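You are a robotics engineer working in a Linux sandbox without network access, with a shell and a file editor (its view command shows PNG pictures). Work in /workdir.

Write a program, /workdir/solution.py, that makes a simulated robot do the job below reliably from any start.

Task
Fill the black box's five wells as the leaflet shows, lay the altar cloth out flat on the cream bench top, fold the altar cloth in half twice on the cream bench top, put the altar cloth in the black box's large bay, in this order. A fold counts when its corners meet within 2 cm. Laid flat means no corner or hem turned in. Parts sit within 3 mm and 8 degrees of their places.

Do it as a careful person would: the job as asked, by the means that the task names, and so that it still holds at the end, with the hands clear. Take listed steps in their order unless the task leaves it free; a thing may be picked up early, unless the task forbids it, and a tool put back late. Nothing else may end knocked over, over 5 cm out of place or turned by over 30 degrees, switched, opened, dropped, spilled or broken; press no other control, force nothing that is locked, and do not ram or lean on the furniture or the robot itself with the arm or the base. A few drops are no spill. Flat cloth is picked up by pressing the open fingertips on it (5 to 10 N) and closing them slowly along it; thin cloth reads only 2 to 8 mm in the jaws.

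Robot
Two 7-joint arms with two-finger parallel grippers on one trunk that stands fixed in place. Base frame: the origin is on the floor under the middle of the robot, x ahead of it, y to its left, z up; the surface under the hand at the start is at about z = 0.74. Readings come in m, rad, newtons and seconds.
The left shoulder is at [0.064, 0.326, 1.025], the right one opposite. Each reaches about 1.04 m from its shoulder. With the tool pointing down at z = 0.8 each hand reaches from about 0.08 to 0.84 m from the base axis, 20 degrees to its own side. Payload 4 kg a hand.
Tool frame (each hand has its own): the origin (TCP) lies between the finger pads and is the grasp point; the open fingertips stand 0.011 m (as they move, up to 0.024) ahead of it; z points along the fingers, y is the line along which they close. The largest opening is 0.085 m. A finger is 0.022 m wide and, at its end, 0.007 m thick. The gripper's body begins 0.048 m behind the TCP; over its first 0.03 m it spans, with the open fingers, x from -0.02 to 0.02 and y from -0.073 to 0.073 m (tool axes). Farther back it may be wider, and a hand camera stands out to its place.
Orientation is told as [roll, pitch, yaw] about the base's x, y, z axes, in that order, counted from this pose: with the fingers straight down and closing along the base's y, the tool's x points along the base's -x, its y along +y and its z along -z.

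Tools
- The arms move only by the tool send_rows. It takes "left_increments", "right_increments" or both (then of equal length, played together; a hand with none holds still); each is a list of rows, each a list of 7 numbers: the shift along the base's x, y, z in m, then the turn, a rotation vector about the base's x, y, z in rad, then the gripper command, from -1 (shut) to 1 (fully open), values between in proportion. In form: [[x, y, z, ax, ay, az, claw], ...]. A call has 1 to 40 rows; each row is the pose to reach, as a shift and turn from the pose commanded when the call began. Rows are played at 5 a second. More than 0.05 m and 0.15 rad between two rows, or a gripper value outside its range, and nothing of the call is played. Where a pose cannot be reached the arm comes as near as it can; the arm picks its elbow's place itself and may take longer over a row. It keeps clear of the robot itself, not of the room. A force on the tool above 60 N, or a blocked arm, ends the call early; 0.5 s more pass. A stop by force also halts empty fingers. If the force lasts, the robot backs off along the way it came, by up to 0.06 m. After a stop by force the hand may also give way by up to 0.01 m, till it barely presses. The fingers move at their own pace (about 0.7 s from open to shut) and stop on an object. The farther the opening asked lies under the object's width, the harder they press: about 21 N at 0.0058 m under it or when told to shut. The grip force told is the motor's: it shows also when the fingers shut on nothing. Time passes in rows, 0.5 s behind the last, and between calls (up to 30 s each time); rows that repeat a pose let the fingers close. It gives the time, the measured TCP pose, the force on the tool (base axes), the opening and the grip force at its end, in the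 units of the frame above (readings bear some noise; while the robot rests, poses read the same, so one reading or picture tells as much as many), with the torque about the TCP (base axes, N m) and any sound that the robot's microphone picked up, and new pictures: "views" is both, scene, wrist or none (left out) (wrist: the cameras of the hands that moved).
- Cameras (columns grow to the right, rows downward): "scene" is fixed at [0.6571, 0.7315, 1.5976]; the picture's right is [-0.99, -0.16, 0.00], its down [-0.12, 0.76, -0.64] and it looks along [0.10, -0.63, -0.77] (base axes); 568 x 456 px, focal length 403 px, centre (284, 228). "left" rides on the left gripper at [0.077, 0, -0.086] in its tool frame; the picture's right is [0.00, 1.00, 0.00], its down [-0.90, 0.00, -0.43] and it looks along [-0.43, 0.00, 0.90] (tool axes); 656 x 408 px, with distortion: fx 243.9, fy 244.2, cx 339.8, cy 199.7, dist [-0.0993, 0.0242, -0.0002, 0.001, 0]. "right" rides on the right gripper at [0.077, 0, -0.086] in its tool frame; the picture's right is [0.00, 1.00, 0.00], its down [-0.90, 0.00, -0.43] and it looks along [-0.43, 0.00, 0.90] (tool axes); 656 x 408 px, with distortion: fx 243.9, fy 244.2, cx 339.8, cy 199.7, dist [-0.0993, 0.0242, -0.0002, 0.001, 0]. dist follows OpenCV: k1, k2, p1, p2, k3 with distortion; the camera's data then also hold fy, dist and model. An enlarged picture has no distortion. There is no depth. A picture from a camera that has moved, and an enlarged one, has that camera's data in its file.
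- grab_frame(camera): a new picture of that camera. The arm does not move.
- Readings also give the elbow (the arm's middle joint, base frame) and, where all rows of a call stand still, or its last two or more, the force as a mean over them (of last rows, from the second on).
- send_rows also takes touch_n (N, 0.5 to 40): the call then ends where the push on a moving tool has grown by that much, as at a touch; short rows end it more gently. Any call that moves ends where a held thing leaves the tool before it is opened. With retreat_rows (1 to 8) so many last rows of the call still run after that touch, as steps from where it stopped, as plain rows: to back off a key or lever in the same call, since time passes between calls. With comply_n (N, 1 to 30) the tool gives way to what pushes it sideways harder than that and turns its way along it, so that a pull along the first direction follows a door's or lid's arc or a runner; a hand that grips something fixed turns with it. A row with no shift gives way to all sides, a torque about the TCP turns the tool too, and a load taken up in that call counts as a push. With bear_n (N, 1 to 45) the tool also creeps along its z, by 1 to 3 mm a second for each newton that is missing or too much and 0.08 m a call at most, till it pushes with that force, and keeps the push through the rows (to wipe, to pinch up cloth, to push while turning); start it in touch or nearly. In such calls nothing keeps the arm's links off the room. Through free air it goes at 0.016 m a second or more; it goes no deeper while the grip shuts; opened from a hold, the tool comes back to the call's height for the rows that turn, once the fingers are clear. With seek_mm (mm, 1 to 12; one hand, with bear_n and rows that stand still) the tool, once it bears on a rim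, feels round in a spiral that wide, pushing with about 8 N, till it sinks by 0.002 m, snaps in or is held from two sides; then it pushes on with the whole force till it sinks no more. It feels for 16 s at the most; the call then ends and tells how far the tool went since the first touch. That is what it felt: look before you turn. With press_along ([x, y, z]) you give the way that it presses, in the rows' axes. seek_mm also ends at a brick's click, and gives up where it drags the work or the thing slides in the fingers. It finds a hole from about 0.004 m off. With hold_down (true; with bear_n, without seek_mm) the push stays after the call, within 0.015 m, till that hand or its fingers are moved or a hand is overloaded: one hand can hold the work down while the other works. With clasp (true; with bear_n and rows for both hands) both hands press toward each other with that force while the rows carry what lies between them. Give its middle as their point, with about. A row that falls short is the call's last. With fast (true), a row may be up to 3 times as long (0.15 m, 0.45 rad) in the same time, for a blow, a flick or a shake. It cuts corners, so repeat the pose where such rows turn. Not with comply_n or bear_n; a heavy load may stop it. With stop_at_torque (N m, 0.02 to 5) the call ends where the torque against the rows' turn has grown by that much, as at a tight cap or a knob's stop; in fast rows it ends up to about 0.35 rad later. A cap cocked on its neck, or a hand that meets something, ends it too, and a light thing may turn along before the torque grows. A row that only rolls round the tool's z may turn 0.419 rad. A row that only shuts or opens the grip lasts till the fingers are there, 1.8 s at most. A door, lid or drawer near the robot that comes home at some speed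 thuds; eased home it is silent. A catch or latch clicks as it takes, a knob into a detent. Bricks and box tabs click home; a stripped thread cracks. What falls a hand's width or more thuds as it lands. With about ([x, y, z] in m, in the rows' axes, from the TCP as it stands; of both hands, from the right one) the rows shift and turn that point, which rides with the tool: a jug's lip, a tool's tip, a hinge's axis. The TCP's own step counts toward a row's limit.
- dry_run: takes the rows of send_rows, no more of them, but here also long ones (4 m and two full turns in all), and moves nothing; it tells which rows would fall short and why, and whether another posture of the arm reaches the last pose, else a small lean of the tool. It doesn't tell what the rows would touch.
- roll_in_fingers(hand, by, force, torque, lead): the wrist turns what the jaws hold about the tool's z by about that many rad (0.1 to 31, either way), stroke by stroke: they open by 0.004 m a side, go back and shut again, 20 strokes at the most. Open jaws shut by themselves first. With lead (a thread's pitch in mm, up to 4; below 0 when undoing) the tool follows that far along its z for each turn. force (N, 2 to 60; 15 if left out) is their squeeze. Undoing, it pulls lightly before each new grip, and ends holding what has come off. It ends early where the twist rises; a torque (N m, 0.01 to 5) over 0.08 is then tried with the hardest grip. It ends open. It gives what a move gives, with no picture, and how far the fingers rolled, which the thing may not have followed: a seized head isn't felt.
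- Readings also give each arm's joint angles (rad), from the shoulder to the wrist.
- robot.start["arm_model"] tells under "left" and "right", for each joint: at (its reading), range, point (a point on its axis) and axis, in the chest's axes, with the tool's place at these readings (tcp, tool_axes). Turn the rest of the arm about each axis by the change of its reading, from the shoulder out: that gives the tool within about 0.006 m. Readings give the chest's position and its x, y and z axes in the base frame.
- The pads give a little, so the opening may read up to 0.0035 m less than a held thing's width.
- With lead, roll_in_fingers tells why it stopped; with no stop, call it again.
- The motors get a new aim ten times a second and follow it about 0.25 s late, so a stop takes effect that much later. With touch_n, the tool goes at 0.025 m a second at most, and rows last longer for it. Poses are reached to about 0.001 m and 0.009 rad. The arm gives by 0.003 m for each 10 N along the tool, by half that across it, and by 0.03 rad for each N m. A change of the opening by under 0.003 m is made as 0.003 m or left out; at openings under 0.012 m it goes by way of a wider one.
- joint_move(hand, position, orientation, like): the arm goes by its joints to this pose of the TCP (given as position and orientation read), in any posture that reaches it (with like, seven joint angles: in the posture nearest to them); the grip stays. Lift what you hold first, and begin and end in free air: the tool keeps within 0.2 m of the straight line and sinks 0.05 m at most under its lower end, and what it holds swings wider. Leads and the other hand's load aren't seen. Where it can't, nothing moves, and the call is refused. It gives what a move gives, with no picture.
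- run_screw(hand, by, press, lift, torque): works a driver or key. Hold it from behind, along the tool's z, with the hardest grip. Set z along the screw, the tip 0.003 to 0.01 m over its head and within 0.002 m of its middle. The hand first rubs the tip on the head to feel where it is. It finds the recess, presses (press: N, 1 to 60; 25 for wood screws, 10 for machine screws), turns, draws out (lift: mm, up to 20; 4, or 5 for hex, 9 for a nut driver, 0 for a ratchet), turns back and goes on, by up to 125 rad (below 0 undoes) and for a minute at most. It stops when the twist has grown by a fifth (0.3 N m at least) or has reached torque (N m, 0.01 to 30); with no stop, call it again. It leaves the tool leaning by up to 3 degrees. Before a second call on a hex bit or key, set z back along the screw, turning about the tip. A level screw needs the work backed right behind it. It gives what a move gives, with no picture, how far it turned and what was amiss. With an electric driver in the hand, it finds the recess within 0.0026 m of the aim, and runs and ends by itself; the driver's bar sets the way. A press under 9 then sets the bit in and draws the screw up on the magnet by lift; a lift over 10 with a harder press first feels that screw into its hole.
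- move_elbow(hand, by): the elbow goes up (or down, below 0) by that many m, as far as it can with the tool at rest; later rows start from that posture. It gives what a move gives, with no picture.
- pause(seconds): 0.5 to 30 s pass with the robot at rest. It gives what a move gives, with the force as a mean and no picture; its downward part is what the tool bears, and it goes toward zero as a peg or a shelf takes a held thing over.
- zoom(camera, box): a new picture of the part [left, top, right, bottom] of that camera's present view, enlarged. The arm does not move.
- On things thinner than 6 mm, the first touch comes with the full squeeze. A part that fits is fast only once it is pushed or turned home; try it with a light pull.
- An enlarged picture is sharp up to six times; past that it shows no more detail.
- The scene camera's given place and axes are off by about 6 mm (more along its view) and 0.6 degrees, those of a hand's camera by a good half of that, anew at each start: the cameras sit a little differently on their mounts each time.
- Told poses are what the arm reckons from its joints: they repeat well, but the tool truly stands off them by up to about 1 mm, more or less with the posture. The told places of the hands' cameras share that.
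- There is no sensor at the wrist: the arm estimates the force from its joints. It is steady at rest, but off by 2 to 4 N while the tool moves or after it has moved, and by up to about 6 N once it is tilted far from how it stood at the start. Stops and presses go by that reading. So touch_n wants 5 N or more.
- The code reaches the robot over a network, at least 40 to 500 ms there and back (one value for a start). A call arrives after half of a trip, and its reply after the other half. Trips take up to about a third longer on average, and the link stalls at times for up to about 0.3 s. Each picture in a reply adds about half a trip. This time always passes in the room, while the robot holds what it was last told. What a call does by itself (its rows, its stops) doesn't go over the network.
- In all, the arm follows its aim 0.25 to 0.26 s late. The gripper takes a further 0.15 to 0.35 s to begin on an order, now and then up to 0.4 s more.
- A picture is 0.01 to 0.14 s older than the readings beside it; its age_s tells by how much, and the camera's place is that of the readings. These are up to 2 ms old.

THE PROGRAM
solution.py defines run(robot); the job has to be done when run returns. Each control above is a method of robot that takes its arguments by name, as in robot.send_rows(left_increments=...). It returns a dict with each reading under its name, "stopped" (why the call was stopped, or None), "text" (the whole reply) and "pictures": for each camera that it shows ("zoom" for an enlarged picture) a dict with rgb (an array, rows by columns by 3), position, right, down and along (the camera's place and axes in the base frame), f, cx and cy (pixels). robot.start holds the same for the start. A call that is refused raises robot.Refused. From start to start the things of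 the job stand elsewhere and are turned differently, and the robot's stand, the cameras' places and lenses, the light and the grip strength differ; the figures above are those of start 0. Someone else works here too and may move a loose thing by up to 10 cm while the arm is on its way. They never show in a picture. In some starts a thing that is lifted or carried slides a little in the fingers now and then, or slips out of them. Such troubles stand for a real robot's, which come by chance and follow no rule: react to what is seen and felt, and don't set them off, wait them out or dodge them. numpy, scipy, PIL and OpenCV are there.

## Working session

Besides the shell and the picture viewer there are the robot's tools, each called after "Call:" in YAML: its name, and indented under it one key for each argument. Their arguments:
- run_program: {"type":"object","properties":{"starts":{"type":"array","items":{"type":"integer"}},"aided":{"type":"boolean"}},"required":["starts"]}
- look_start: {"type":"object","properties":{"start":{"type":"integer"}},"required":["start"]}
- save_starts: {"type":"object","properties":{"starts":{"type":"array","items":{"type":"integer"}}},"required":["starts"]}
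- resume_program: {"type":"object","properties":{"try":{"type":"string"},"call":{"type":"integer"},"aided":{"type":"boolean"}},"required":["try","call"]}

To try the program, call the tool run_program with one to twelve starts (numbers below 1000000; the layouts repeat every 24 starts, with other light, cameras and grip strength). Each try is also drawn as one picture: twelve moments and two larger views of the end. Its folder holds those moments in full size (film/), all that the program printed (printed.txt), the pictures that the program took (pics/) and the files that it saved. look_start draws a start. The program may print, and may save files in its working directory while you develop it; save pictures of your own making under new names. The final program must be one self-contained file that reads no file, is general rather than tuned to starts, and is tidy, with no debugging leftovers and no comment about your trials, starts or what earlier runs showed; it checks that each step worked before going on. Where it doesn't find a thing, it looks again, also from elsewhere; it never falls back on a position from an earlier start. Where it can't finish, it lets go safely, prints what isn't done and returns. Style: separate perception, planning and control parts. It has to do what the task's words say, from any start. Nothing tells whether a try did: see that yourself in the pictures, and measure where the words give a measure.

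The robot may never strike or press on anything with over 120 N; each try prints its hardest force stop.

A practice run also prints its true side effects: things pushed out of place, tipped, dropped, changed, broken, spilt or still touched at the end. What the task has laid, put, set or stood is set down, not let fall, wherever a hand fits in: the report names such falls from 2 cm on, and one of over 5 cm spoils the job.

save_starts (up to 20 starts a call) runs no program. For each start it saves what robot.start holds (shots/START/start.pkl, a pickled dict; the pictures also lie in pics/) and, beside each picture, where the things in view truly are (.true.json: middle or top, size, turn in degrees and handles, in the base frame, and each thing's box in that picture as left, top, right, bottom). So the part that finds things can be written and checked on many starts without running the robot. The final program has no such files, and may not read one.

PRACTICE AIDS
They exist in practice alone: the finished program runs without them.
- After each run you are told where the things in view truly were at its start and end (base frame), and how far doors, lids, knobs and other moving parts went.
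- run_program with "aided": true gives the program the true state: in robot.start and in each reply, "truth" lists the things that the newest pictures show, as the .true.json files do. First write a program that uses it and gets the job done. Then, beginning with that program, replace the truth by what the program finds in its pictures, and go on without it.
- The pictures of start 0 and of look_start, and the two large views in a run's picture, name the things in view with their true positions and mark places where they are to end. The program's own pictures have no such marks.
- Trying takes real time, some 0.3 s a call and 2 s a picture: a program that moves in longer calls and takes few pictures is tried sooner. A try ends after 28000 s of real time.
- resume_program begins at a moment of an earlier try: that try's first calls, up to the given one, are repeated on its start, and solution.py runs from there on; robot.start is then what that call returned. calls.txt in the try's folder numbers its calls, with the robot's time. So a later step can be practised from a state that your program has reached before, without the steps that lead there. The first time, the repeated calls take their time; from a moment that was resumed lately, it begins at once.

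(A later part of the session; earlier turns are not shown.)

```bash
cd /workdir; cat src/a_head.py src/d_view.py src/e2_cloth.py
```

```text
"""Altar kit: fill the five wells, lay the cloth flat, fold it twice and put it in the bay."""
import functools
import itertools
from dataclasses import dataclass

import cv2
import numpy as np
from scipy.optimize import least_squares
from scipy.spatial.transform import Rotation

PI = np.pi
UP = np.array([0.0, 0.0, 1.0])
HANDS = ("left", "right")
BENCH_Z = 0.74
FULL_OPEN = 0.085


class Failed(Exception):
    """A step cannot be finished."""


# ======================================================================================
# Geometry
# ======================================================================================

def turn(vector):
    return cv2.Rodrigues(np.array(vector, float))[0]


def heading(angle):
    return np.array([np.cos(angle), np.sin(angle), 0.0])


def bearing(vector):
    return float(np.arctan2(vector[1], vector[0]))


def wrap(angle, period=2 * PI):
    return (angle + period / 2) % period - period / 2


def unit(vector):
    return np.asarray(vector, float) / np.linalg.norm(vector)


def at_height(point, z):
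    return np.array([point[0], point[1], z])


def span(a, b):
    """Horizontal distance."""
    return float(np.hypot(a[0] - b[0], a[1] - b[1]))


@dataclass
class Frame:
    """A level frame: a point, and the bearing of its first axis."""
    origin: np.ndarray
    yaw: float

    def point(self, ahead, left, z):
        return at_height(self.origin + ahead * heading(self.yaw) + left * heading(self.yaw + PI / 2), z)

    def local(self, points):
        """(ahead, left) of these points."""
        return (np.asarray(points) - self.origin) @ np.column_stack([heading(self.yaw), heading(self.yaw + PI / 2)])

    def grid(self, aheads, lefts, z):
        return (at_height(self.origin, z) + np.asarray(aheads)[:, None, None] * heading(self.yaw)
                + np.asarray(lefts)[None, :, None] * heading(self.yaw + PI / 2))


TOOL_DOWN = np.diag([-1.0, 1.0, -1.0])


def tool(facing, lean=0.0, side=0.0):
    """Tool axes with the camera on the side `facing`. The fingers swing from straight down
    toward that side by `lean`, and then about the level facing axis toward its left by `side`."""
    return turn(UP * facing) @ turn([side, 0, 0]) @ turn([0, -lean, 0]) @ turn(UP * PI) @ TOOL_DOWN


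def swing_and_facing(axes):
    """Split tool axes into the least swing from straight down and the facing before it."""
    normal = np.array([axes[1, 2], -axes[0, 2], 0.0])
    size = np.linalg.norm(normal)
    swing = normal / size * np.arctan2(size, -axes[2, 2]) if size > 1e-9 else np.zeros(3)
    return swing, bearing(turn(-swing) @ axes[:, 0])


# ======================================================================================
# Perception: pictures and cameras
# ======================================================================================

# Colours as bounds on (log red/green, log blue/green, brightness), all relative to the bench top.
COLOURS = {
    "bench": ((-0.07, 0.07), (-0.09, 0.09), (0.55, 9)),
    "ground": ((-0.09, 0.12), (-0.16, 0.14), (0.3, 9)),
    "dark": ((-0.3, 0.3), (-0.2, 0.45), (0, 0.4)),
    "cap": ((-0.3, 0.15), (0.04, 0.4), (0, 0.42)),
    "red": ((0.55, 9), (-0.5, 0.5), (0.12, 9)),
    "yellow": ((-0.2, 0.26), (-9, -0.62), (0.18, 9)),
    "green": ((-9, -0.14), (-0.6, 0.1), (0.12, 9)),
    "cork": ((0.16, 0.5), (-1.2, -0.34), (0.18, 9)),
    "pink": ((0.09, 0.5), (-0.04, 0.3), (0.25, 9)),
    "blue": ((-9, -0.03), (0.42, 9), (0.15, 9)),
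    "print": ((0.1, 0.9), (-9, 9), (0.12, 9)),
    "purple": ((0.12, 0.9), (0.4, 9), (0.12, 9)),
}


def bench_colour(rgb):
    """The colour of the lit bench top in a picture that shows much of it."""
    rgb = np.asarray(rgb)[::4, ::4].reshape(-1, 3).astype(float)
    red, green, blue = rgb.T
    pale = rgb[(blue > 0.6 * red) & (blue < 0.99 * red) & (green > 0.8 * red) & (green > 90)]
    if len(pale) < 200:
        return np.array([215.0, 205.0, 180.0])
    return np.median(pale[pale[:, 1] >= np.percentile(pale[:, 1], 55)], axis=0)


def shades(rgb, white):
    logs = np.log((rgb.astype(np.float32) + 4) / (white + 4).astype(np.float32))
    return logs[..., 0] - logs[..., 1], logs[..., 2] - logs[..., 1], np.exp(logs.max(-1))


def coloured(shade, *names):
    return np.any([np.all([(low < part) & (part < high) for part, (low, high) in zip(shade, COLOURS[name])], 0)
                   for name in names], 0)


def disc(radius):
    return cv2.getStructuringElement(cv2.MORPH_ELLIPSE, (2 * int(radius) + 1,) * 2)


def tidied(mask, specks, holes):
    """The mask without specks and holes up to these radii."""
    mask = cv2.morphologyEx(mask.astype(np.uint8), cv2.MORPH_OPEN, disc(specks))
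    return cv2.morphologyEx(mask, cv2.MORPH_CLOSE, disc(holes)) > 0


def blobs(mask, least=1):
    """The mask's connected pieces as arrays of (column, row), the largest first."""
    count, labels, stats, _ = cv2.connectedComponentsWithStats(mask.astype(np.uint8))
    pieces = []
    for label in sorted(range(1, count), key=lambda k: -stats[k, 4]):
        left, top, width, height, area = stats[label]
        if area >= least:
            pieces.append(np.argwhere(labels[top:top + height, left:left + width] == label)[:, ::-1] + [left, top])
    return pieces


class View:
    """A picture with its camera. `mount` corrects the told pose: a shift and a turn in camera axes."""

    def __init__(self, picture, mount=np.zeros(6), white=None):
        self.picture, self.white = picture, white
        self.rgb = np.asarray(picture["rgb"])
        told = Rotation.from_matrix(np.column_stack([picture[k] for k in ("right", "down", "along")])).as_matrix()
        self.origin = np.array(picture["position"], float) + told @ mount[:3]
        self.axes = told @ turn(mount[3:])
        self.focal = np.array([picture["f"], picture.get("fy", picture["f"])], float)
        self.centre = np.array([picture["cx"], picture["cy"]], float) - 0.5
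        self.dist = np.array(picture.get("dist", np.zeros(5)), float)
        self.size = np.array(self.rgb.shape[1::-1])

    def project(self, points):
        local = (np.asarray(points, float) - self.origin) @ self.axes
        flat = local[..., :2] / np.maximum(local[..., 2:], 1e-3)
        x, y = flat[..., 0], flat[..., 1]
        k1, k2, p1, p2, k3 = self.dist
        r2 = np.minimum(x * x + y * y, 4.0)
        gain = 1 + r2 * (k1 + r2 * (k2 + r2 * k3))
        bent = np.stack([x * gain + 2 * p1 * x * y + p2 * (r2 + 2 * x * x),
                         y * gain + 2 * p2 * x * y + p1 * (r2 + 2 * y * y)], -1)
        return bent * self.focal + self.centre

    def rays(self, pixels):
        pixels = np.asarray(pixels, float)
        bent = ((pixels - self.centre) / self.focal).reshape(-1, 1, 2)
        flat = cv2.undistortPointsIter(bent, np.eye(3), self.dist, None, None, (cv2.TERM_CRITERIA_COUNT, 20, 0))
        rays = np.c_[flat[:, 0], np.ones(len(flat))] @ self.axes.T
        return (rays / np.linalg.norm(rays, axis=1, keepdims=True)).reshape(*pixels.shape[:-1], 3)

    def on_level(self, pixels, z):
        """Where the pixels' rays meet the level plane at height z."""
        rays = self.rays(pixels)
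        return self.origin + rays * (z - self.origin[2]) / np.minimum(rays[..., 2:], -1e-3)

    def inside(self, pixels, margin=2):
        return np.all((pixels >= margin) & (pixels <= self.size - 1 - margin), axis=-1)

    def sample(self, image, pixels):
        """The image's values at these pixels, which come as a two-dimensional array of them."""
        pixels = pixels.astype(np.float32)
        return cv2.remap(image, pixels[..., 0], pixels[..., 1], cv2.INTER_LINEAR)

    def pixel_size(self, point):
        return float((point - self.origin) @ self.axes[:, 2]) / self.focal[0]

    def shade(self):
        return shades(cv2.GaussianBlur(self.rgb.astype(np.float32), (0, 0), 0.8), self.white)

    def mask(self, *names):
        return coloured(self.shade, *names)


# ======================================================================================
# Perception: the cloth
# ======================================================================================

CLOTH_SIDE = 0.316
OUTLINE_STEP = 0.002


@dataclass
class Corner:
    """A pointed place of the cloth's outline, the bearing of its bisector, and how much it looks like a true corner."""
    point: np.ndarray
    inward: float
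    merit: float


@dataclass
class Outline:
    """The cloth's outline, counter-clockwise in even steps, and which of its points are no hidden stretch."""
    points: np.ndarray
    sure: np.ndarray

    @property
    def area(self):
        return cv2.contourArea(self.points[:, :2].astype(np.float32))

    @property
    def middle(self):
        moments = cv2.moments(self.points[:, :2].astype(np.float32))
        return np.array([moments["m10"] / moments["m00"], moments["m01"] / moments["m00"], self.points[0, 2]])

    def chords(self, length):
        """From each point, the vectors to the points this far on and this far back."""
        count = round(length / OUTLINE_STEP)
        return np.roll(self.points, -count, 0) - self.points, np.roll(self.points, count, 0) - self.points

    def angles(self, length):
        on, back = self.chords(length)
        return (np.arctan2(back[:, 1], back[:, 0]) - np.arctan2(on[:, 1], on[:, 0])) % (2 * PI)

    def corners(self):
        """The pointed places, in their order round the outline."""
        fine, coarse, (on, back) = self.angles(0.01), self.angles(0.034), self.chords(0.034)
        sharpness, corners = fine + self.angles(0.02), []
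        for index in np.flatnonzero((fine < 2.15) & (coarse < 2.2)):
            near = np.arange(index - 10, index + 11) % len(fine)
            if sharpness[index] == sharpness[near].min() and self.sure[near[4:-4]].mean() > 0.8:
                blunt, rounded = coarse[index] - PI / 2, fine[index] - min(coarse[index], PI / 2)
                merit = 1 - max(0.8 * blunt, -0.3 * blunt) - 1.2 * max(rounded - 0.25, 0)
                corners.append(Corner(self.points[index], bearing(unit(on[index]) + unit(back[index])), merit))
        return [corner for corner in corners if corner.merit > 0]

    def four_corners(self):
        """The four pointed places that are likeliest to be the corners of a mostly open cloth, or None."""
        def merit(corners):
            points = np.array([corner.point for corner in corners])
            area = cv2.contourArea(points[:, :2].astype(np.float32)) / self.area
            return sum(corner.merit for corner in corners) + 3 * area if sides_of(points).max() < CLOTH_SIDE + 0.02 else 0

        best = max(itertools.combinations(self.corners(), 4), key=merit, default=None)
        return best if best and merit(best) > 3.8 else None

    def quad(self):
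        """The corners of the four-sided figure that the outline is nearest to, counter-clockwise."""
        quad = np.c_[cv2.boxPoints(cv2.minAreaRect((self.points[:, :2] * 1000).astype(np.float32))) / 1000,
                     np.full(4, self.points[0, 2])]
        for reach in (0.03, 0.012):
            refined = []
            for before, corner, after in zip(np.roll(quad, 1, 0), quad, np.roll(quad, -1, 0)):
                normals, offsets = [], []
                for other in (before, after):
                    side = Frame(corner, bearing(other - corner))
                    along, off = side.local(self.points).T
                    used = self.sure & (along > 0.016) & (along < 0.085) & (np.abs(off) < reach)
                    slope, offset = np.polyfit(along[used], off[used], 1) if used.sum() > 12 else (0.0, 0.0)
                    normals.append(heading(side.yaw + PI / 2 + np.arctan(slope))[:2])
                    offsets.append(normals[-1] @ side.point(0, offset, 0)[:2])
                refined.append(at_height(np.linalg.lstsq(np.array(normals), offsets, rcond=None)[0], corner[2]))
            quad = np.array(refined)
        return quad

    def departures(self, quad):
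        """How far each point strays from the four-sided figure."""
        return np.abs(beyond(quad, self.points))


def sides_of(quad):
    return np.linalg.norm(np.roll(quad, -1, 0) - quad, axis=1)


def beyond(quad, points):
    """How far each point lies outside the convex, counter-clockwise figure; below 0 it lies inside."""
    normals = np.cross(np.roll(quad, -1, 0) - quad, UP) / sides_of(quad)[:, None]
    return ((points[:, None] - quad) * normals).sum(-1).max(1)


def moved(quad, middle, swing):
    return at_height(middle, quad[0, 2]) + (quad - quad.mean(0)) @ turn(swing * UP).T


def in_order_of(model, quad):
    """The same corners, beginning with the one that answers to the model's first."""
    return max((np.roll(quad, k, 0) for k in range(4)), key=lambda rolled: (rolled * (model - model.mean(0))).sum())


def find_cloth(view, z=BENCH_Z + 0.002):
    """The outline of the purple cloth with its gold print, as it lies at this height; or None."""
    purple = tidied(view.mask("purple"), 1, 0)
    pieces = blobs(purple, 300)
    if not pieces:
        return None
    size = view.pixel_size(view.on_level(pieces[0].mean(0), z))
    hull = cv2.morphologyEx(purple.astype(np.uint8), cv2.MORPH_CLOSE, disc(0.02 / size)) > 0
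    cloth = tidied(purple | (hull & view.mask("print", "dark")), 0, max(2, 0.004 / size))
    pixels = max(cv2.findContours(cloth.astype(np.uint8), cv2.RETR_EXTERNAL, cv2.CHAIN_APPROX_NONE)[0],
                 key=cv2.contourArea)[:, 0].astype(float)
    pixels = np.mean([np.roll(pixels, shift, 0) for shift in range(-1, 2)], 0)
    points = view.on_level(pixels, z)
    if cv2.contourArea(points[:, :2].astype(np.float32), oriented=True) < 0:
        points = points[::-1]
    lengths = np.r_[0, np.cumsum(np.linalg.norm(np.diff(points, axis=0), axis=1))]
    marks = np.arange(0, lengths[-1], OUTLINE_STEP)
    outline = Outline(np.column_stack([np.interp(marks, lengths, column) for column in points.T]), None)
    if not 0.005 < outline.area < 0.13:
        return None
    on, back = outline.chords(0.006)
    beside = view.project(outline.points + np.cross(on - back, UP) * max(0.4, 4 * size / 0.012))
    outline.sure = view.inside(beside) & (view.sample(view.mask("ground").astype(np.float32), beside[None])[0] > 0.5)
    return outline


def lies_flat(outline):
    """Whether the outline is the cloth's whole square, with no corner or hem turned in."""
    quad = outline.quad()
    tips = np.linalg.norm(outline.points[:, None] - quad, axis=-1).min(0)
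    return (outline.area > 0.94 * CLOTH_SIDE ** 2 and sides_of(quad).min() > 0.95 * CLOTH_SIDE
            and tips.max() < 0.008 and outline.departures(quad).max() < 0.009 and outline.sure.mean() > 0.85)


def neat_quad(outline, model):
    """The outline's corners in the model's order if no layer stands out from a patch of the model's size, or None."""
    quad = in_order_of(model, outline.quad())
    excess = sides_of(quad) - sides_of(model)
    log("neat?", sides_of(quad), outline.departures(quad).max(), quad[:, :2])  # DEV
    return quad if -0.02 < excess.min() and excess.max() < 0.016 and outline.departures(quad).max() < 0.016 else None


def fit_patch(outline, model, bench):
    """The model patch moved onto the outline, of which a part may droop over the bench's edge; None if they differ."""
    points = outline.points[outline.sure & (bench.local(outline.points)[:, 0] > 0.01)]
    if len(points) * OUTLINE_STEP < 0.6 * sides_of(model).sum():
        return None
    fit = least_squares(lambda move: beyond(moved(model, move, move[2]), points), [*outline.middle[:2], 0.0],
                        loss="soft_l1", f_scale=0.002)
    log("fit", fit.x, np.percentile(np.abs(fit.fun), [50, 90, 100]))  # DEV
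    return moved(model, fit.x, fit.x[2]) if np.percentile(np.abs(fit.fun), 90) < 0.008 else None
```

```bash
cd /workdir; cat src/b_reach.py src/f2_plan_cloth.py
```

```text
# ======================================================================================
# Planning: reach
# ======================================================================================

SHOULDER = {"left": np.array([0.06, 0.33, 1.025]), "right": np.array([0.06, -0.33, 1.025])}
OUTWARD = {"left": 1.0, "right": -1.0}
WRIST_TO_TCP, UPPER_ARM, FOREARM = 0.3095, 0.42, 0.314
CAMERA_SEAT = np.array([0.077, 0.0, -0.086])
PLUMB_LEAN = 0.445  # the lean at which a hand's camera looks straight down


def nearer_hand(point):
    return min(HANDS, key=lambda hand: span(point, SHOULDER[hand]))


def rest_pose(hand):
    return SHOULDER[hand] + [0.38, 0.1 * OUTWARD[hand], 0.0], tool(0.0, 0.2)


def wrist_offset(hand, at, axes):
    return at - WRIST_TO_TCP * axes[:, 2] - SHOULDER[hand]


def forearm_bearing(hand, at, axes):
    return bearing(wrist_offset(hand, at, axes) + 0.05 * heading(0.0)) - 0.25 * OUTWARD[hand]


def free_facing(hand, at, axes, facing):
    """The same facing, counted within the last joint's range."""
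    middle = forearm_bearing(hand, at, axes)
    return middle + wrap(facing - middle)


def forearm_way(wrist):
    """The forearm's direction, elbow up, with the wrist at this offset from the shoulder."""
    length, level = np.linalg.norm(wrist), np.hypot(wrist[0], wrist[1])
    dip = np.arccos(np.clip((length ** 2 + FOREARM ** 2 - UPPER_ARM ** 2) / (2 * length * FOREARM), -1, 1))
    slope = np.arctan2(wrist[2], level) - dip
    return np.array([wrist[0] / level * np.cos(slope), wrist[1] / level * np.cos(slope), np.sin(slope)])


def spare_reach(hand, at, axes):
    """The room in metres that the pose leaves to the arm's nearest limit; below 0 it is out of reach."""
    wrist = wrist_offset(hand, at, axes)
    length = np.linalg.norm(wrist)
    if length > UPPER_ARM + FOREARM:
        return UPPER_ARM + FOREARM - 0.004 - length
    bend = np.arccos(np.clip(forearm_way(wrist) @ axes[:, 2], -1, 1))
    twist = abs(wrap(swing_and_facing(axes)[1] - forearm_bearing(hand, at, axes)))
    return min(UPPER_ARM + FOREARM - 0.004 - length, length - 0.27, 0.2 * (2.0 - bend), 0.2 * (2.6 - twist))


def easy_posture(hand, at):
    inward = -OUTWARD[hand] * bearing(at - SHOULDER[hand])
    return [inward - 0.4, 0.6, -0.6, 1.4, 0.3, 1.5, -0.4]


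def viewpoint(hand, target, distance, facings, leans=(PLUMB_LEAN, 0.6, 0.75, 0.9, 1.05, 1.2), ahead=0.0):
    """The first pose in reach whose camera has the target at this distance, `ahead` rad above its axis."""
    for lean, facing in itertools.product(leans, facings):
        axes = tool(facing, lean)
        slant = lean - PLUMB_LEAN + ahead
        camera = target + distance * (np.cos(slant) * UP - np.sin(slant) * heading(facing))
        at = camera - axes @ CAMERA_SEAT
        if spare_reach(hand, at, axes) > 0.005:
            return at, axes
    return None


# ======================================================================================
# Planning: the cloth
# ======================================================================================

TOUCH_Z = 0.765     # of the TCP when the fingertips stand on the bench
HELD_BELOW = 0.018  # from the TCP down to the pinched cloth
TIGHT, ROOMY = 0.004, 0.02  # reach to spare for a move to be made now, and for one that is only foreseen
CORNER_INSET, CORNER_LEAN, TAUT_SPAN, WIPE_INSET = 0.035, 0.35, 0.245, 0.028


@dataclass(frozen=True)
class Sweep:
    """How held cloth is lifted and laid down again."""
    lift: tuple       # the held line's shift toward the trailing side, and its height, before it travels
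    waypoints: tuple  # its distance from where it ends, its height, the hands' tilt, and their further swing for reach
    lead: float       # the laid cloth reaches from this far before the held line
    trail: float      # to this far behind it
    width: float
    border: float     # bench left free before it


HANG = Sweep((0.0, 1.0), ((0.4, 1.2, 0.3, 1.1), (0.36, 1.12, 0.3, 1.0), (0.2, 0.95, 0.3, 0.8), (0.05, 0.81, 0.15, 0.5),
                          (0.0, 0.773, 0.0, 0.5)), 0.03, 0.39, 0.22, 0.05)
SPREAD = Sweep((0.0, 0.95), ((0.3, 1.075, 0.5, 1.0), (0.28, 1.035, 0.5, 1.0), (0.16, 0.915, 0.4, 0.8),
                             (0.05, 0.805, 0.15, 0.4), (0.0, 0.771, 0.0, 0.3)), 0.025, 0.291, 0.316, 0.025)
FIRST_FOLD = Sweep((0.0, 0.9), ((0.19, 0.935, 0.0, 0.5), (0.175, 0.905, 0.0, 0.5), (0.12, 0.845, 0.0, 0.4),
                                (0.05, 0.795, 0.0, 0.3), (0.0, 0.772, 0.0, 0.2)), 0.016, 0.142, 0.316, 0.02)


@dataclass(frozen=True)
class Flap:
    """A part of a stack that is slid out over the bench's edge, to be taken by its faces."""
    ends: tuple    # choices of the corners round the flap, with those opposite
    length: float  # of the cloth between the jaws
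    play: float    # it may overhang by this much more


SHORT_END = Flap((([1, 2], [3, 0]), ([3, 0], [1, 2])), 0.019, 0.007)
OPEN_CORNER = Flap((([0], [2]),), 0.036, 0.009)
EDGE_TILT, EDGE_OPEN, EDGE_GAP, EDGE_DIP = 1.0, 0.07, 0.004, 0.043
FLAP_FALL = 0.036  # how far beyond the fingertips the held end comes to lie
SLIDE_LAG, SLIDE_LAG_TURN = 0.003, 0.03  # of a stack behind the fingertips that slide it
HALF_Z, QUARTER_Z = BENCH_Z + 0.005, BENCH_Z + 0.008


@dataclass
class Carry:
    """One hand's poses for taking a flap, lifting it, laying it down and drawing away; and where the cloth then lies."""
    hand: str
    grip: list
    lift: list
    lay: list
    leave: list
    patch: np.ndarray


def tipped(way, angle):
    """The turn that swings downward fingers toward this bearing."""
    return turn(-angle * heading(way + PI / 2))


def by_tips(point, way, tilt, side, opening=0.0):
    """The pose with the lower fingertip at the point. The fingers tilt toward `way` and close in that upright plane."""
    axes = tipped(way, tilt) @ tool(way + side * PI / 2)
    across = np.cos(tilt) * heading(way) + np.sin(tilt) * UP
    return point + opening / 2 * across - (0.024 - 1.6 * opening ** 2) * axes[:, 2], axes


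def tips_route(hand, stations, side, margin):
    """The poses for these stations (point, way, least tilt, greatest tilt), or None if one is out of reach."""
    route = [next((pose for pose in (by_tips(point, way, tilt, side) for tilt in np.arange(least, most + 0.01, 0.05))
                   if spare_reach(hand, *pose) > margin), None) for point, way, least, most in stations]
    return route if all(route) else None


def hands_apart(poses):
    """Whether the two arms with their hands and cameras keep clear of each other, uncrossed."""
    if len(poses) < 2:
        return True
    balls = []
    for hand in HANDS:
        at, axes = poses[hand]
        wrist = at - WRIST_TO_TCP * axes[:, 2]
        elbow = wrist - FOREARM * forearm_way(wrist - SHOULDER[hand])
        balls.append(np.vstack([np.linspace(wrist, elbow, 6), np.linspace(elbow, SHOULDER[hand], 7)[1:3],
                                at - np.outer((0.05, 0.12, 0.18, 0.24), axes[:, 2]), at + axes @ CAMERA_SEAT]))
    radii = np.array([0.053] * 8 + [0.04, 0.042, 0.048, 0.048, 0.03])
    gaps = np.linalg.norm(balls[0][:, None] - balls[1], axis=-1) - radii[:, None] - radii
    return gaps.min() > 0 and balls[0][0, 1] > balls[1][0, 1] - 0.04


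@dataclass
class Pinch:
    """Where the fingers gather a ridge of cloth, the bearing of the ridge on the camera's side and the lean along it."""
    point: np.ndarray
    facing: float
    lean: float

    def pose(self, z=TOUCH_Z):
        return at_height(self.point, z), tool(self.facing, self.lean)


def pinches_along(hand, point, ridge, leans, margin):
    """The pinches in reach whose fingers lean along the ridge by these angles; the camera stays on the upper side."""
    options = [Pinch(point, wrap(ridge + flip), lean * np.cos(flip)) for lean in leans for flip in (0.0, PI)]
    return [pinch for pinch in options if pinch.lean > -0.2 and reaches(hand, *pinch.pose(), margin)]


@dataclass
class Hold:
    """The pinches {hand: Pinch} that hold the cloth, and a frame on their line that heads the way it is to trail."""
    pinches: dict
    line: Frame

    def poses(self, line, z, tilt, slack, margin):
        """The hands' poses with the held line brought to `line` at this height, or None."""
        poses = {}
        for hand, pinch in self.pinches.items():
            point = line.point(*self.line.local(pinch.point), z - HELD_BELOW)
            held = -HELD_BELOW * pinch.pose()[1][2]
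            axes = tipped(line.yaw, tilt) @ tool(pinch.facing + line.yaw - self.line.yaw, pinch.lean)
            swings = (tipped(bearing(point - SHOULDER[hand]), swing) @ axes for swing in np.arange(0, slack + 0.01, 0.1))
            poses[hand] = next(((point - swung @ held, swung) for swung in swings
                                if spare_reach(hand, point - swung @ held, swung) > margin), None)
            if not poses[hand]:
                return None
        return poses if hands_apart(poses) else None

    def route(self, goal, sweep, margin):
        """The hands' poses from the lift on until the cloth is laid with its held line on `goal`, or None."""
        back, top, tilt, slack = sweep.waypoints[0]
        swing, lifted = wrap(goal.yaw - self.line.yaw), self.line.point(sweep.lift[0], 0, 0)
        stations = [(Frame((1 - share) * lifted + share * goal.point(back, 0, 0), self.line.yaw + share * swing),
                     top if share else sweep.lift[1], share * tilt, slack)
                    for share in np.linspace(0, 1, 3 + int(abs(swing) / 0.45))[:-1]]
        stations += [(Frame(goal.point(back, 0, 0), goal.yaw), *rest) for back, *rest in sweep.waypoints]
        route = []
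        for station in reversed(stations):
            route.insert(0, self.poses(*station, margin))
            if not route[0]:
                return None
        return route


def footprint(goal, sweep, trail=None):
    """The laid cloth's corners, counter-clockwise from the left end of the held side."""
    lead, trail, half = -sweep.lead, trail or sweep.trail, sweep.width / 2
    return np.array([goal.point(*corner, goal.origin[2]) for corner in ((lead, half), (lead, -half), (trail, -half), (trail, half))])


class Layout:
    """Plans where on the bench the cloth is worked, so that each later step stays in reach."""

    def __init__(self, bench, box, box_hand, usual):
        """With `usual`, only the leans of the hands that suit each step best are tried."""
        self.bench, self.box, self.box_hand, self.usual = bench, box, box_hand, usual
        self.places, self.foreseen = {}, {}

    def leans(self, best, others):
        return best if self.usual else best + others

    def is_free(self, quad, border=0.01, gap=0.04):
        """Whether the four-sided patch lies on the bench's front half, this far from its edge and from the box."""
        rim = np.vstack([np.linspace(a, b, 8) for a, b in zip(quad, np.roll(quad, 1, 0))])
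        wells = np.array([well_of(self.box, part) for part in PARTS])
        aheads = self.bench.local(rim)[:, 0]
        return (border < aheads.min() and aheads.max() < 0.38 and box_clearance(self.box, rim).min() > gap
                and np.linalg.norm(rim[:, None] - wells, axis=-1).min() > 0.11)

    def is_clear(self, point):
        """Whether fingertips can press here: on the bench beside the box, or well inside its bay."""
        return (0.012 < self.bench.local(point)[0] < 0.38 and box_clearance(self.box, point) > 0.05
                or np.abs(self.box.local(point)).max() < BAY_HALF - 0.055)

    def goals(self, sweep):
        """Free places for the held line, those first that lie near the robot with the cloth trailing away from it."""
        if sweep not in self.places:
            options, depth = [], sweep.lead + sweep.trail
            for quarter, ahead, left in itertools.product(range(4), (0.0, 0.035, 0.08), np.arange(-0.6, 0.61, 0.03)):
                way = self.bench.yaw + quarter * PI / 2
                middle = self.bench.point(sweep.border + ahead + (sweep.width if quarter % 2 else depth) / 2, left, BENCH_Z)
                goal = Frame(middle + (sweep.lead - depth / 2) * heading(way), way)
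                if self.is_free(footprint(goal, sweep, max(sweep.trail, sweep.waypoints[1][0]))):
                    options.append((abs(middle[1]) + 2 * ahead + 0.2 * abs(wrap(way)), goal))
            self.places[sweep] = [goal for _, goal in sorted(options, key=lambda option: option[0])]
        return self.places[sweep]

    def allows(self, step, quad):
        """Whether a later step could be planned, with reach to spare, for cloth that lies on this patch."""
        key = step, quad.round(3).tobytes()
        if key not in self.foreseen:
            self.foreseen[key] = bool(step(self, quad, ROOMY))
        return self.foreseen[key]

    def lay(self, hold, sweep, margin, then=None):
        """A goal and the route that lays the held cloth there, such that the step `then` can follow; or None."""
        if hold.poses(hold.line, sweep.lift[1], 0.0, sweep.waypoints[0][3], margin):
            for goal in self.goals(sweep):
                route = hold.route(goal, sweep, margin)
                if route and (not then or self.allows(then, footprint(goal, sweep))):
                    return goal, route
        return None

    def landing(self, point):
        """Places where hanging cloth can be set down, the nearest to this point first."""
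        spots = self.bench.grid([0.1], np.arange(-0.5, 0.51, 0.03), BENCH_Z)[0]
        return sorted(spots, key=lambda spot: span(spot, point) + (box_clearance(self.box, spot) < 0.18))

    # ---- spreading

    def corner_pinches(self, hand, corner):
        point = corner.point + CORNER_INSET * heading(corner.inward)
        return [pinch for askew in (0.0, 0.5, -0.5) if self.is_clear(point) for pinch in
                pinches_along(hand, point, corner.inward + askew, (CORNER_LEAN, 0.1, 0.6, -0.35, -0.6), TIGHT)]

    @staticmethod
    def squared(pinches, corners, width):
        """The hold on two corners, counter-clockwise {hand: Corner}, as it is once their edge is this wide."""
        first, second = (pinches[hand].point for hand in corners)
        line, square = Frame((first + second) / 2, bearing(second - first) + PI / 2), {}
        for (hand, corner), side in zip(corners.items(), (1, -1)):
            flipped = np.cos(pinches[hand].facing - corner.inward) < 0
            square[hand] = Pinch(line.point(0, side * width / 2, 0), line.yaw - side * PI / 4 + PI * flipped,
                                 0.0 if flipped else CORNER_LEAN)
        return Hold(square, line)

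    def spread(self, first, second):
        """Which hand takes which of two neighbouring corners, and how: ({hand: Corner}, {hand: Pinch}) or None."""
        for hands in sorted(itertools.permutations(HANDS), key=lambda hands: (second.point - first.point)[1] * OUTWARD[hands[0]]):
            corners = dict(zip(hands, (first, second)))
            for pair in itertools.product(*(self.corner_pinches(hand, corners[hand])[:4] for hand in hands)):
                pinches = dict(zip(hands, pair))
                hold = self.squared(pinches, corners, TAUT_SPAN)
                if (hands_apart({hand: pinch.pose() for hand, pinch in pinches.items()})
                        and all(turns_freely(hand, pinches[hand], hold.pinches[hand]) for hand in hands)
                        and hold.poses(hold.line, 0.86, 0.0, 0.6, TIGHT) and self.lay_flat(hold)):
                    return corners, pinches
        return None

    def choose_pair(self, outline, attempt):
        """The most promising spread. Later attempts draw lots between close ones, so that none repeats for ever."""
        corners, lots = [corner for corner in outline.corners() if corner.merit > 0.5], np.random.default_rng(attempt)
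        pairs = [(first, second) for first, second in zip(corners, corners[1:] + corners[:1])
                 if 0.19 < span(first.point, second.point) < CLOTH_SIDE + 0.015 and outline.area > 0.4 * CLOTH_SIDE ** 2]
        pairs.sort(key=lambda pair: -pair[0].merit - pair[1].merit - 0.1 * attempt * lots.random()
                   - 0.2 * np.sin(self.bench.yaw - bearing(pair[1].point - pair[0].point)))
        return next(filter(None, itertools.starmap(self.spread, pairs)), None)

    def choose_one(self, outline, attempt):
        """The hold on a corner, or failing that on any clear place, with the goal and route that lay the cloth out."""
        lots = np.random.default_rng(attempt)
        corners = sorted(outline.corners(), key=lambda corner: -corner.merit - 0.1 * attempt * lots.random())
        inside = [Corner(outline.middle + share * (point - outline.middle), bearing(outline.middle - point), 0.0)
                  for share in (0.3, 0.7) for point in outline.points[::30]]
        for corner in corners + inside:
            for hand in sorted(HANDS, key=lambda hand: span(corner.point, SHOULDER[hand])):
                for pinch in self.corner_pinches(hand, corner)[:1]:
                    hold = Hold({hand: pinch}, Frame(pinch.point, corner.inward))
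                    plan = self.lay(hold, HANG, TIGHT)
                    if plan:
                        return hold, *plan
        return None

    def wipe(self, hand, corner, goal):
        """The poses that slide the corner under the fingertips until it lies like the goal, or None."""
        ends = [end.point + WIPE_INSET * heading(end.inward) for end in (corner, goal)]
        swing, poses = np.clip(wrap(goal.inward - corner.inward), -1.2, 1.2), []
        for share in np.linspace(0, 1, 4):
            at = at_height((1 - share) * ends[0] + share * ends[1], TOUCH_Z)
            away, facing = bearing(at - SHOULDER[hand]), bearing(ends[0] - SHOULDER[hand]) + (share - 0.5) * swing
            leaning = (tipped(away, lean) @ tool(facing) for lean in (0.25, 0.38, 0.5, 0.65, 0.8) if self.is_clear(at))
            poses.append(next(((at, axes) for axes in leaning if reaches(hand, at, axes, TIGHT)), None))
        return poses if all(poses) else None

    def wipes(self, moves):
        """Hands for the first of these moves (corner, goal) that one can make, and for a second along with it."""
        options = [(hand, self.wipe(hand, *move), move[0]) for move in moves
                   for hand in sorted(HANDS, key=lambda hand: -OUTWARD[hand] * (move[1].point - moves[0][1].point)[1]
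                                      + 0.01 * span(move[1].point, SHOULDER[hand]))]
        options = [option for option in options if option[1]]
        for first, second in itertools.combinations(options, 2):
            if first[2] is options[0][2] and first[2] is not second[2] and first[0] != second[0] and all(
                    hands_apart({first[0]: one, second[0]: other}) for one, other in zip(first[1], second[1])):
                return {first[0]: first[1], second[0]: second[1]}
        return {options[0][0]: options[0][1]} if options else None

    def draw_out(self, outline):
        """The wipe that draws the plainest corner out of the heap, along the bench and clear of its edge."""
        for corner in sorted(outline.corners(), key=lambda corner: -corner.merit)[:3]:
            left = self.bench.local(outline.middle)[1]
            side = np.sign(self.bench.local(corner.point)[1] - left)
            for length in (0.3, 0.25, 0.2):
                goal = self.bench.point(0.16, left + side * length, BENCH_Z)
                wipes = self.wipes([(corner, Corner(goal, bearing(outline.middle - goal), 1.0))])
                if wipes:
                    return wipes
        return None

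    def square_up(self, outline):
        """The wipes that bring the outline's four corners toward a square that can be folded."""
        corners = outline.four_corners()
        if not corners:
            return None
        points = np.array([corner.point for corner in corners])
        near = self.bench.local(points.mean(0))[1]
        for left in sorted(np.arange(-0.6, 0.61, 0.015), key=lambda left: abs(left - near)):
            square = footprint(Frame(self.bench.point(SPREAD.border + SPREAD.lead, left, BENCH_Z), self.bench.yaw), SPREAD)
            if self.is_free(square) and self.allows(Layout.first_fold, square):
                square = in_order_of(points, square)
                outward = (square - square.mean(0)) / span(square[0], square.mean(0))
                gains = ((square - points) * outward).sum(1) + 0.3 * np.linalg.norm(square - points, axis=1)
                return self.wipes([(corners[k], Corner(square[k] + 0.006 * outward[k], bearing(-outward[k]), 1.0))
                                   for k in np.argsort(-gains) if gains[k] > -0.01 or gains[k] == gains.max()])
        return None

    def lay_flat(self, hold):
        return self.lay(hold, SPREAD, TIGHT, Layout.first_fold)

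    # ---- folding

    @staticmethod
    def holds_across(ends, insets, leans, shift, margin):
        """The two-hand holds on the line between these ends; each hand's leans count inward. The half that comes
        to lie on top takes the shorter way round the crease, so the line is shifted toward it."""
        way = bearing(ends[1] - ends[0])
        orders = sorted(itertools.permutations(HANDS), key=lambda hands: np.sin(way) * OUTWARD[hands[0]])
        for hands, trailing in itertools.product(orders, (way + PI / 2, way - PI / 2)):
            line = np.array(ends) + shift * heading(trailing)
            options = [pinches_along(hand, end + inset * heading(inward), inward, choice, margin)[:2]
                       for hand, end, inset, inward, choice in zip(hands, line, insets, (way, way + PI), leans)]
            for pair in itertools.product(*options):
                if hands_apart({hand: pinch.pose() for hand, pinch in zip(hands, pair)}):
                    yield Hold(dict(zip(hands, pair)), Frame(line.mean(0), trailing))

    def first_fold(self, quad, margin):
        """The hold, goal and route that fold the flat cloth, or None."""
        middles, leans = (quad + np.roll(quad, -1, 0)) / 2, self.leans((0.35, 0.5), (0.15, -0.1, -0.35))
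        holds = [hold for k in (0, 1) for hold in self.holds_across(middles[k::2], (0.026, 0.026), (leans, leans), 0.003, margin)]
        for hold in sorted(holds, key=lambda hold: -np.cos(hold.line.yaw - self.bench.yaw)):
            plan = self.lay(hold, FIRST_FOLD, margin, Layout.slide_half)
            if plan:
                return hold, *plan
        return None

    def slide(self, quad, middle, swing, margin):
        """The hand and poses that slide the stack under the fingertips to this place and turn it so far; or None."""
        start, left = quad.mean(0), self.bench.local(middle)[1]
        pivots = [(start + middle) / 2] * int(abs(swing) < 0.3)
        pivots += [self.bench.point(span(quad[0], start), left + shift, BENCH_Z) for shift in (0, 0.04, -0.04, 0.08, -0.08)]
        shares = np.r_[0, np.linspace(0.15, 1, 1 + int(abs(swing) / 0.4)), 1] * (swing + SLIDE_LAG_TURN * np.tanh(10 * swing))
        for leans, pivot in itertools.product(((0.0,), (0.0, 0.15, -0.15, 0.3, -0.3, 0.45)), pivots):
            points = [start, *[pivot] * (len(shares) - 2), middle + SLIDE_LAG * unit(at_height(middle - pivot, 0) + 1e-9)]
            if not all(self.is_free(moved(quad, *station), -0.06, 0.02) for station in list(zip(points, shares))[1:]):
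                continue
            for hand, aside in itertools.product(sorted(HANDS, key=lambda hand: span(pivot, SHOULDER[hand])), (0, 0.5, -0.5)):
                facing = bearing(pivot - SHOULDER[hand]) - 0.25 * OUTWARD[hand] - swing / 2 + aside
                poses = [next((pose for pose in (pressing(point, facing + share, lean) for lean in leans)
                               if reaches(hand, *pose, margin)), None) for point, share in zip(points, shares)]
                if all(poses):
                    return hand, poses
        return None

    def slide_out(self, quad, flap, then, margin):
        """The slide that makes the flap overhang where the step `then` can follow, and the patch after it; or None."""
        options, here = [], self.bench.local(quad.mean(0))[1]
        for (near, far), left in itertools.product(flap.ends, np.r_[here, np.arange(-0.6, 0.61, 0.03)]):
            near, far = quad[near].mean(0), quad[far].mean(0)
            swing = wrap(self.bench.yaw - bearing(far - near))
            middle = self.bench.point(span(near, far) / 2 - flap.length - EDGE_GAP, left, BENCH_Z)
            options.append((abs(left - here) + 0.1 * abs(swing), middle, swing))
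        for _, middle, swing in sorted(options, key=lambda option: option[0]):
            patch = moved(quad, middle, swing)
            slide = self.is_free(patch, -0.06) and then(self, patch, margin + 0.008) and self.slide(quad, middle, swing, margin)
            if slide:
                return *slide, patch
        return None

    def slide_half(self, quad, margin):
        return self.slide_out(quad, SHORT_END, Layout.second_fold, margin)

    def slide_quarter(self, quad, margin):
        return self.slide_out(quad, OPEN_CORNER, Layout.stow, margin)

    def lip(self, quad, flap):
        """If the flap overhangs as it should: a frame where the fingertips meet on it, and the corners opposite."""
        near, far = min(flap.ends, key=lambda ends: self.bench.local(quad[ends[0]].mean(0))[0])
        end, way = quad[near].mean(0), bearing(quad[far].mean(0) - quad[near].mean(0))
        depth = -self.bench.local(end)[0] - EDGE_GAP
        if abs(wrap(way - self.bench.yaw)) > 0.12 or not -0.006 < depth - flap.length < flap.play:
            return None, far
        return Frame(at_height(end + min(depth, flap.length) * heading(way), BENCH_Z + 0.002), way), far

    @staticmethod
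    def edge_grip(hand, lip, side, margin):
        """The poses that bring the lower finger in under the flap, raise it and shut the jaws; or None."""
        grip = [by_tips(lip.point(ahead, 0, lip.origin[2] + rise), lip.yaw, EDGE_TILT, side, opening)
                for ahead, rise, opening in ((-0.035, 0.02, EDGE_OPEN), (-0.035, -EDGE_DIP, EDGE_OPEN),
                                             (0, -EDGE_DIP, EDGE_OPEN), (0, 0, EDGE_OPEN), (0, 0.003, 0.0))]
        return grip if all(spare_reach(hand, *pose) > margin for pose in grip) else None

    def second_fold(self, quad, margin):
        """The carry that lays the half's overhanging end on its other one, or None. The crease joins the first two corners."""
        lip, far = self.lip(quad, SHORT_END)
        if not lip:
            return None
        end = lip.local(quad[far].mean(0))[0]
        arm = CLOTH_SIDE / 2 - FLAP_FALL
        stations = [(lip.point(end - CLOTH_SIDE / 2 + ahead * arm, 0, HALF_Z + rise * arm), lip.yaw, tilt, tilt + 0.25)
                    for ahead, rise, tilt in ((-0.63, 0.68, 0.7), (0, 1.05, 0.3), (0.63, 0.65, 0.25), (1, 0.115, 0.25))]
        creased = (quad[[1, 3]] + quad[[0, 2]]) / 2
        patch = np.array([quad[3], quad[0], *creased] if 3 in far else [quad[2], *creased[::-1], quad[1]])
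        for hand in sorted(HANDS, key=lambda hand: span(lip.origin, SHOULDER[hand])):
            side = -OUTWARD[hand]
            grip, route = self.edge_grip(hand, lip, side, margin), tips_route(hand, stations, side, margin + 0.03)
            if grip and route:
                at, axes = route[-1]
                leave = [(at + ahead * heading(lip.yaw) + rise * UP, axes) for ahead, rise in ((0.02, 0.008), (0.03, 0.05))]
                return Carry(hand, grip, route[:2], route[2:], leave, patch + (QUARTER_Z - patch[0, 2]) * UP)
        return None

    def stow(self, quad, margin):
        """The carry that takes the quarter by its first corner, where all layers end, and trails it across the bay
        toward the wells; or None."""
        hand, (lip, _) = self.box_hand, self.lip(quad, OPEN_CORNER)
        if not lip:
            return None
        side = max((1, -1), key=lambda side: np.cos(self.box.yaw + side * 0.75 * PI - self.bench.yaw))
        bay = Frame(self.box.origin, self.box.yaw + side * 0.75 * PI)
        stations = [(lip.point(0.05, 0, 0.847), lip.yaw, 0.75, 0.9), (lip.point(0.11, 0, 0.98), lip.yaw, 0.45, 0.8)]
        stations += [(bay.point(ahead, 0, z), bay.yaw, tilt, tilt + slack) for ahead, z, tilt, slack in (
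            (0.07, 0.98, 0.45, 0.45), (0.1, 0.93, 0.45, 0.45), (0.084, 0.908, 0.45, 0.4), (0.036, 0.86, 0.45, 0.3),
            (-0.012, 0.806, 0.4, 0.2), (-0.053, 0.764, 0.3, 0.1))]
        grip, route = self.edge_grip(hand, lip, side, margin), tips_route(hand, stations, side, margin)
        if not (grip and route):
            return None
        leave = [(route[-1][0] + rise * UP, route[-1][1]) for rise in (0.008, 0.07)]
        patch = moved(quad + 0.005 * UP, bay.origin, bay.yaw - lip.yaw)
        return Carry(hand, grip, route[:3], route[3:], leave, patch)


def pressing(point, facing, lean):
    """The pose whose wide open fingertips stand on either side of the point."""
    return at_height(point - 0.017 * np.sin(lean) * heading(facing), TOUCH_Z), tool(facing, lean)


def turns_freely(hand, before, after):
    """Whether the wrist gets from one pinch's facing to the other's the short way round."""
    return abs(free_facing(hand, *before.pose(), before.facing) - free_facing(hand, *after.pose(), after.facing)) < PI
```

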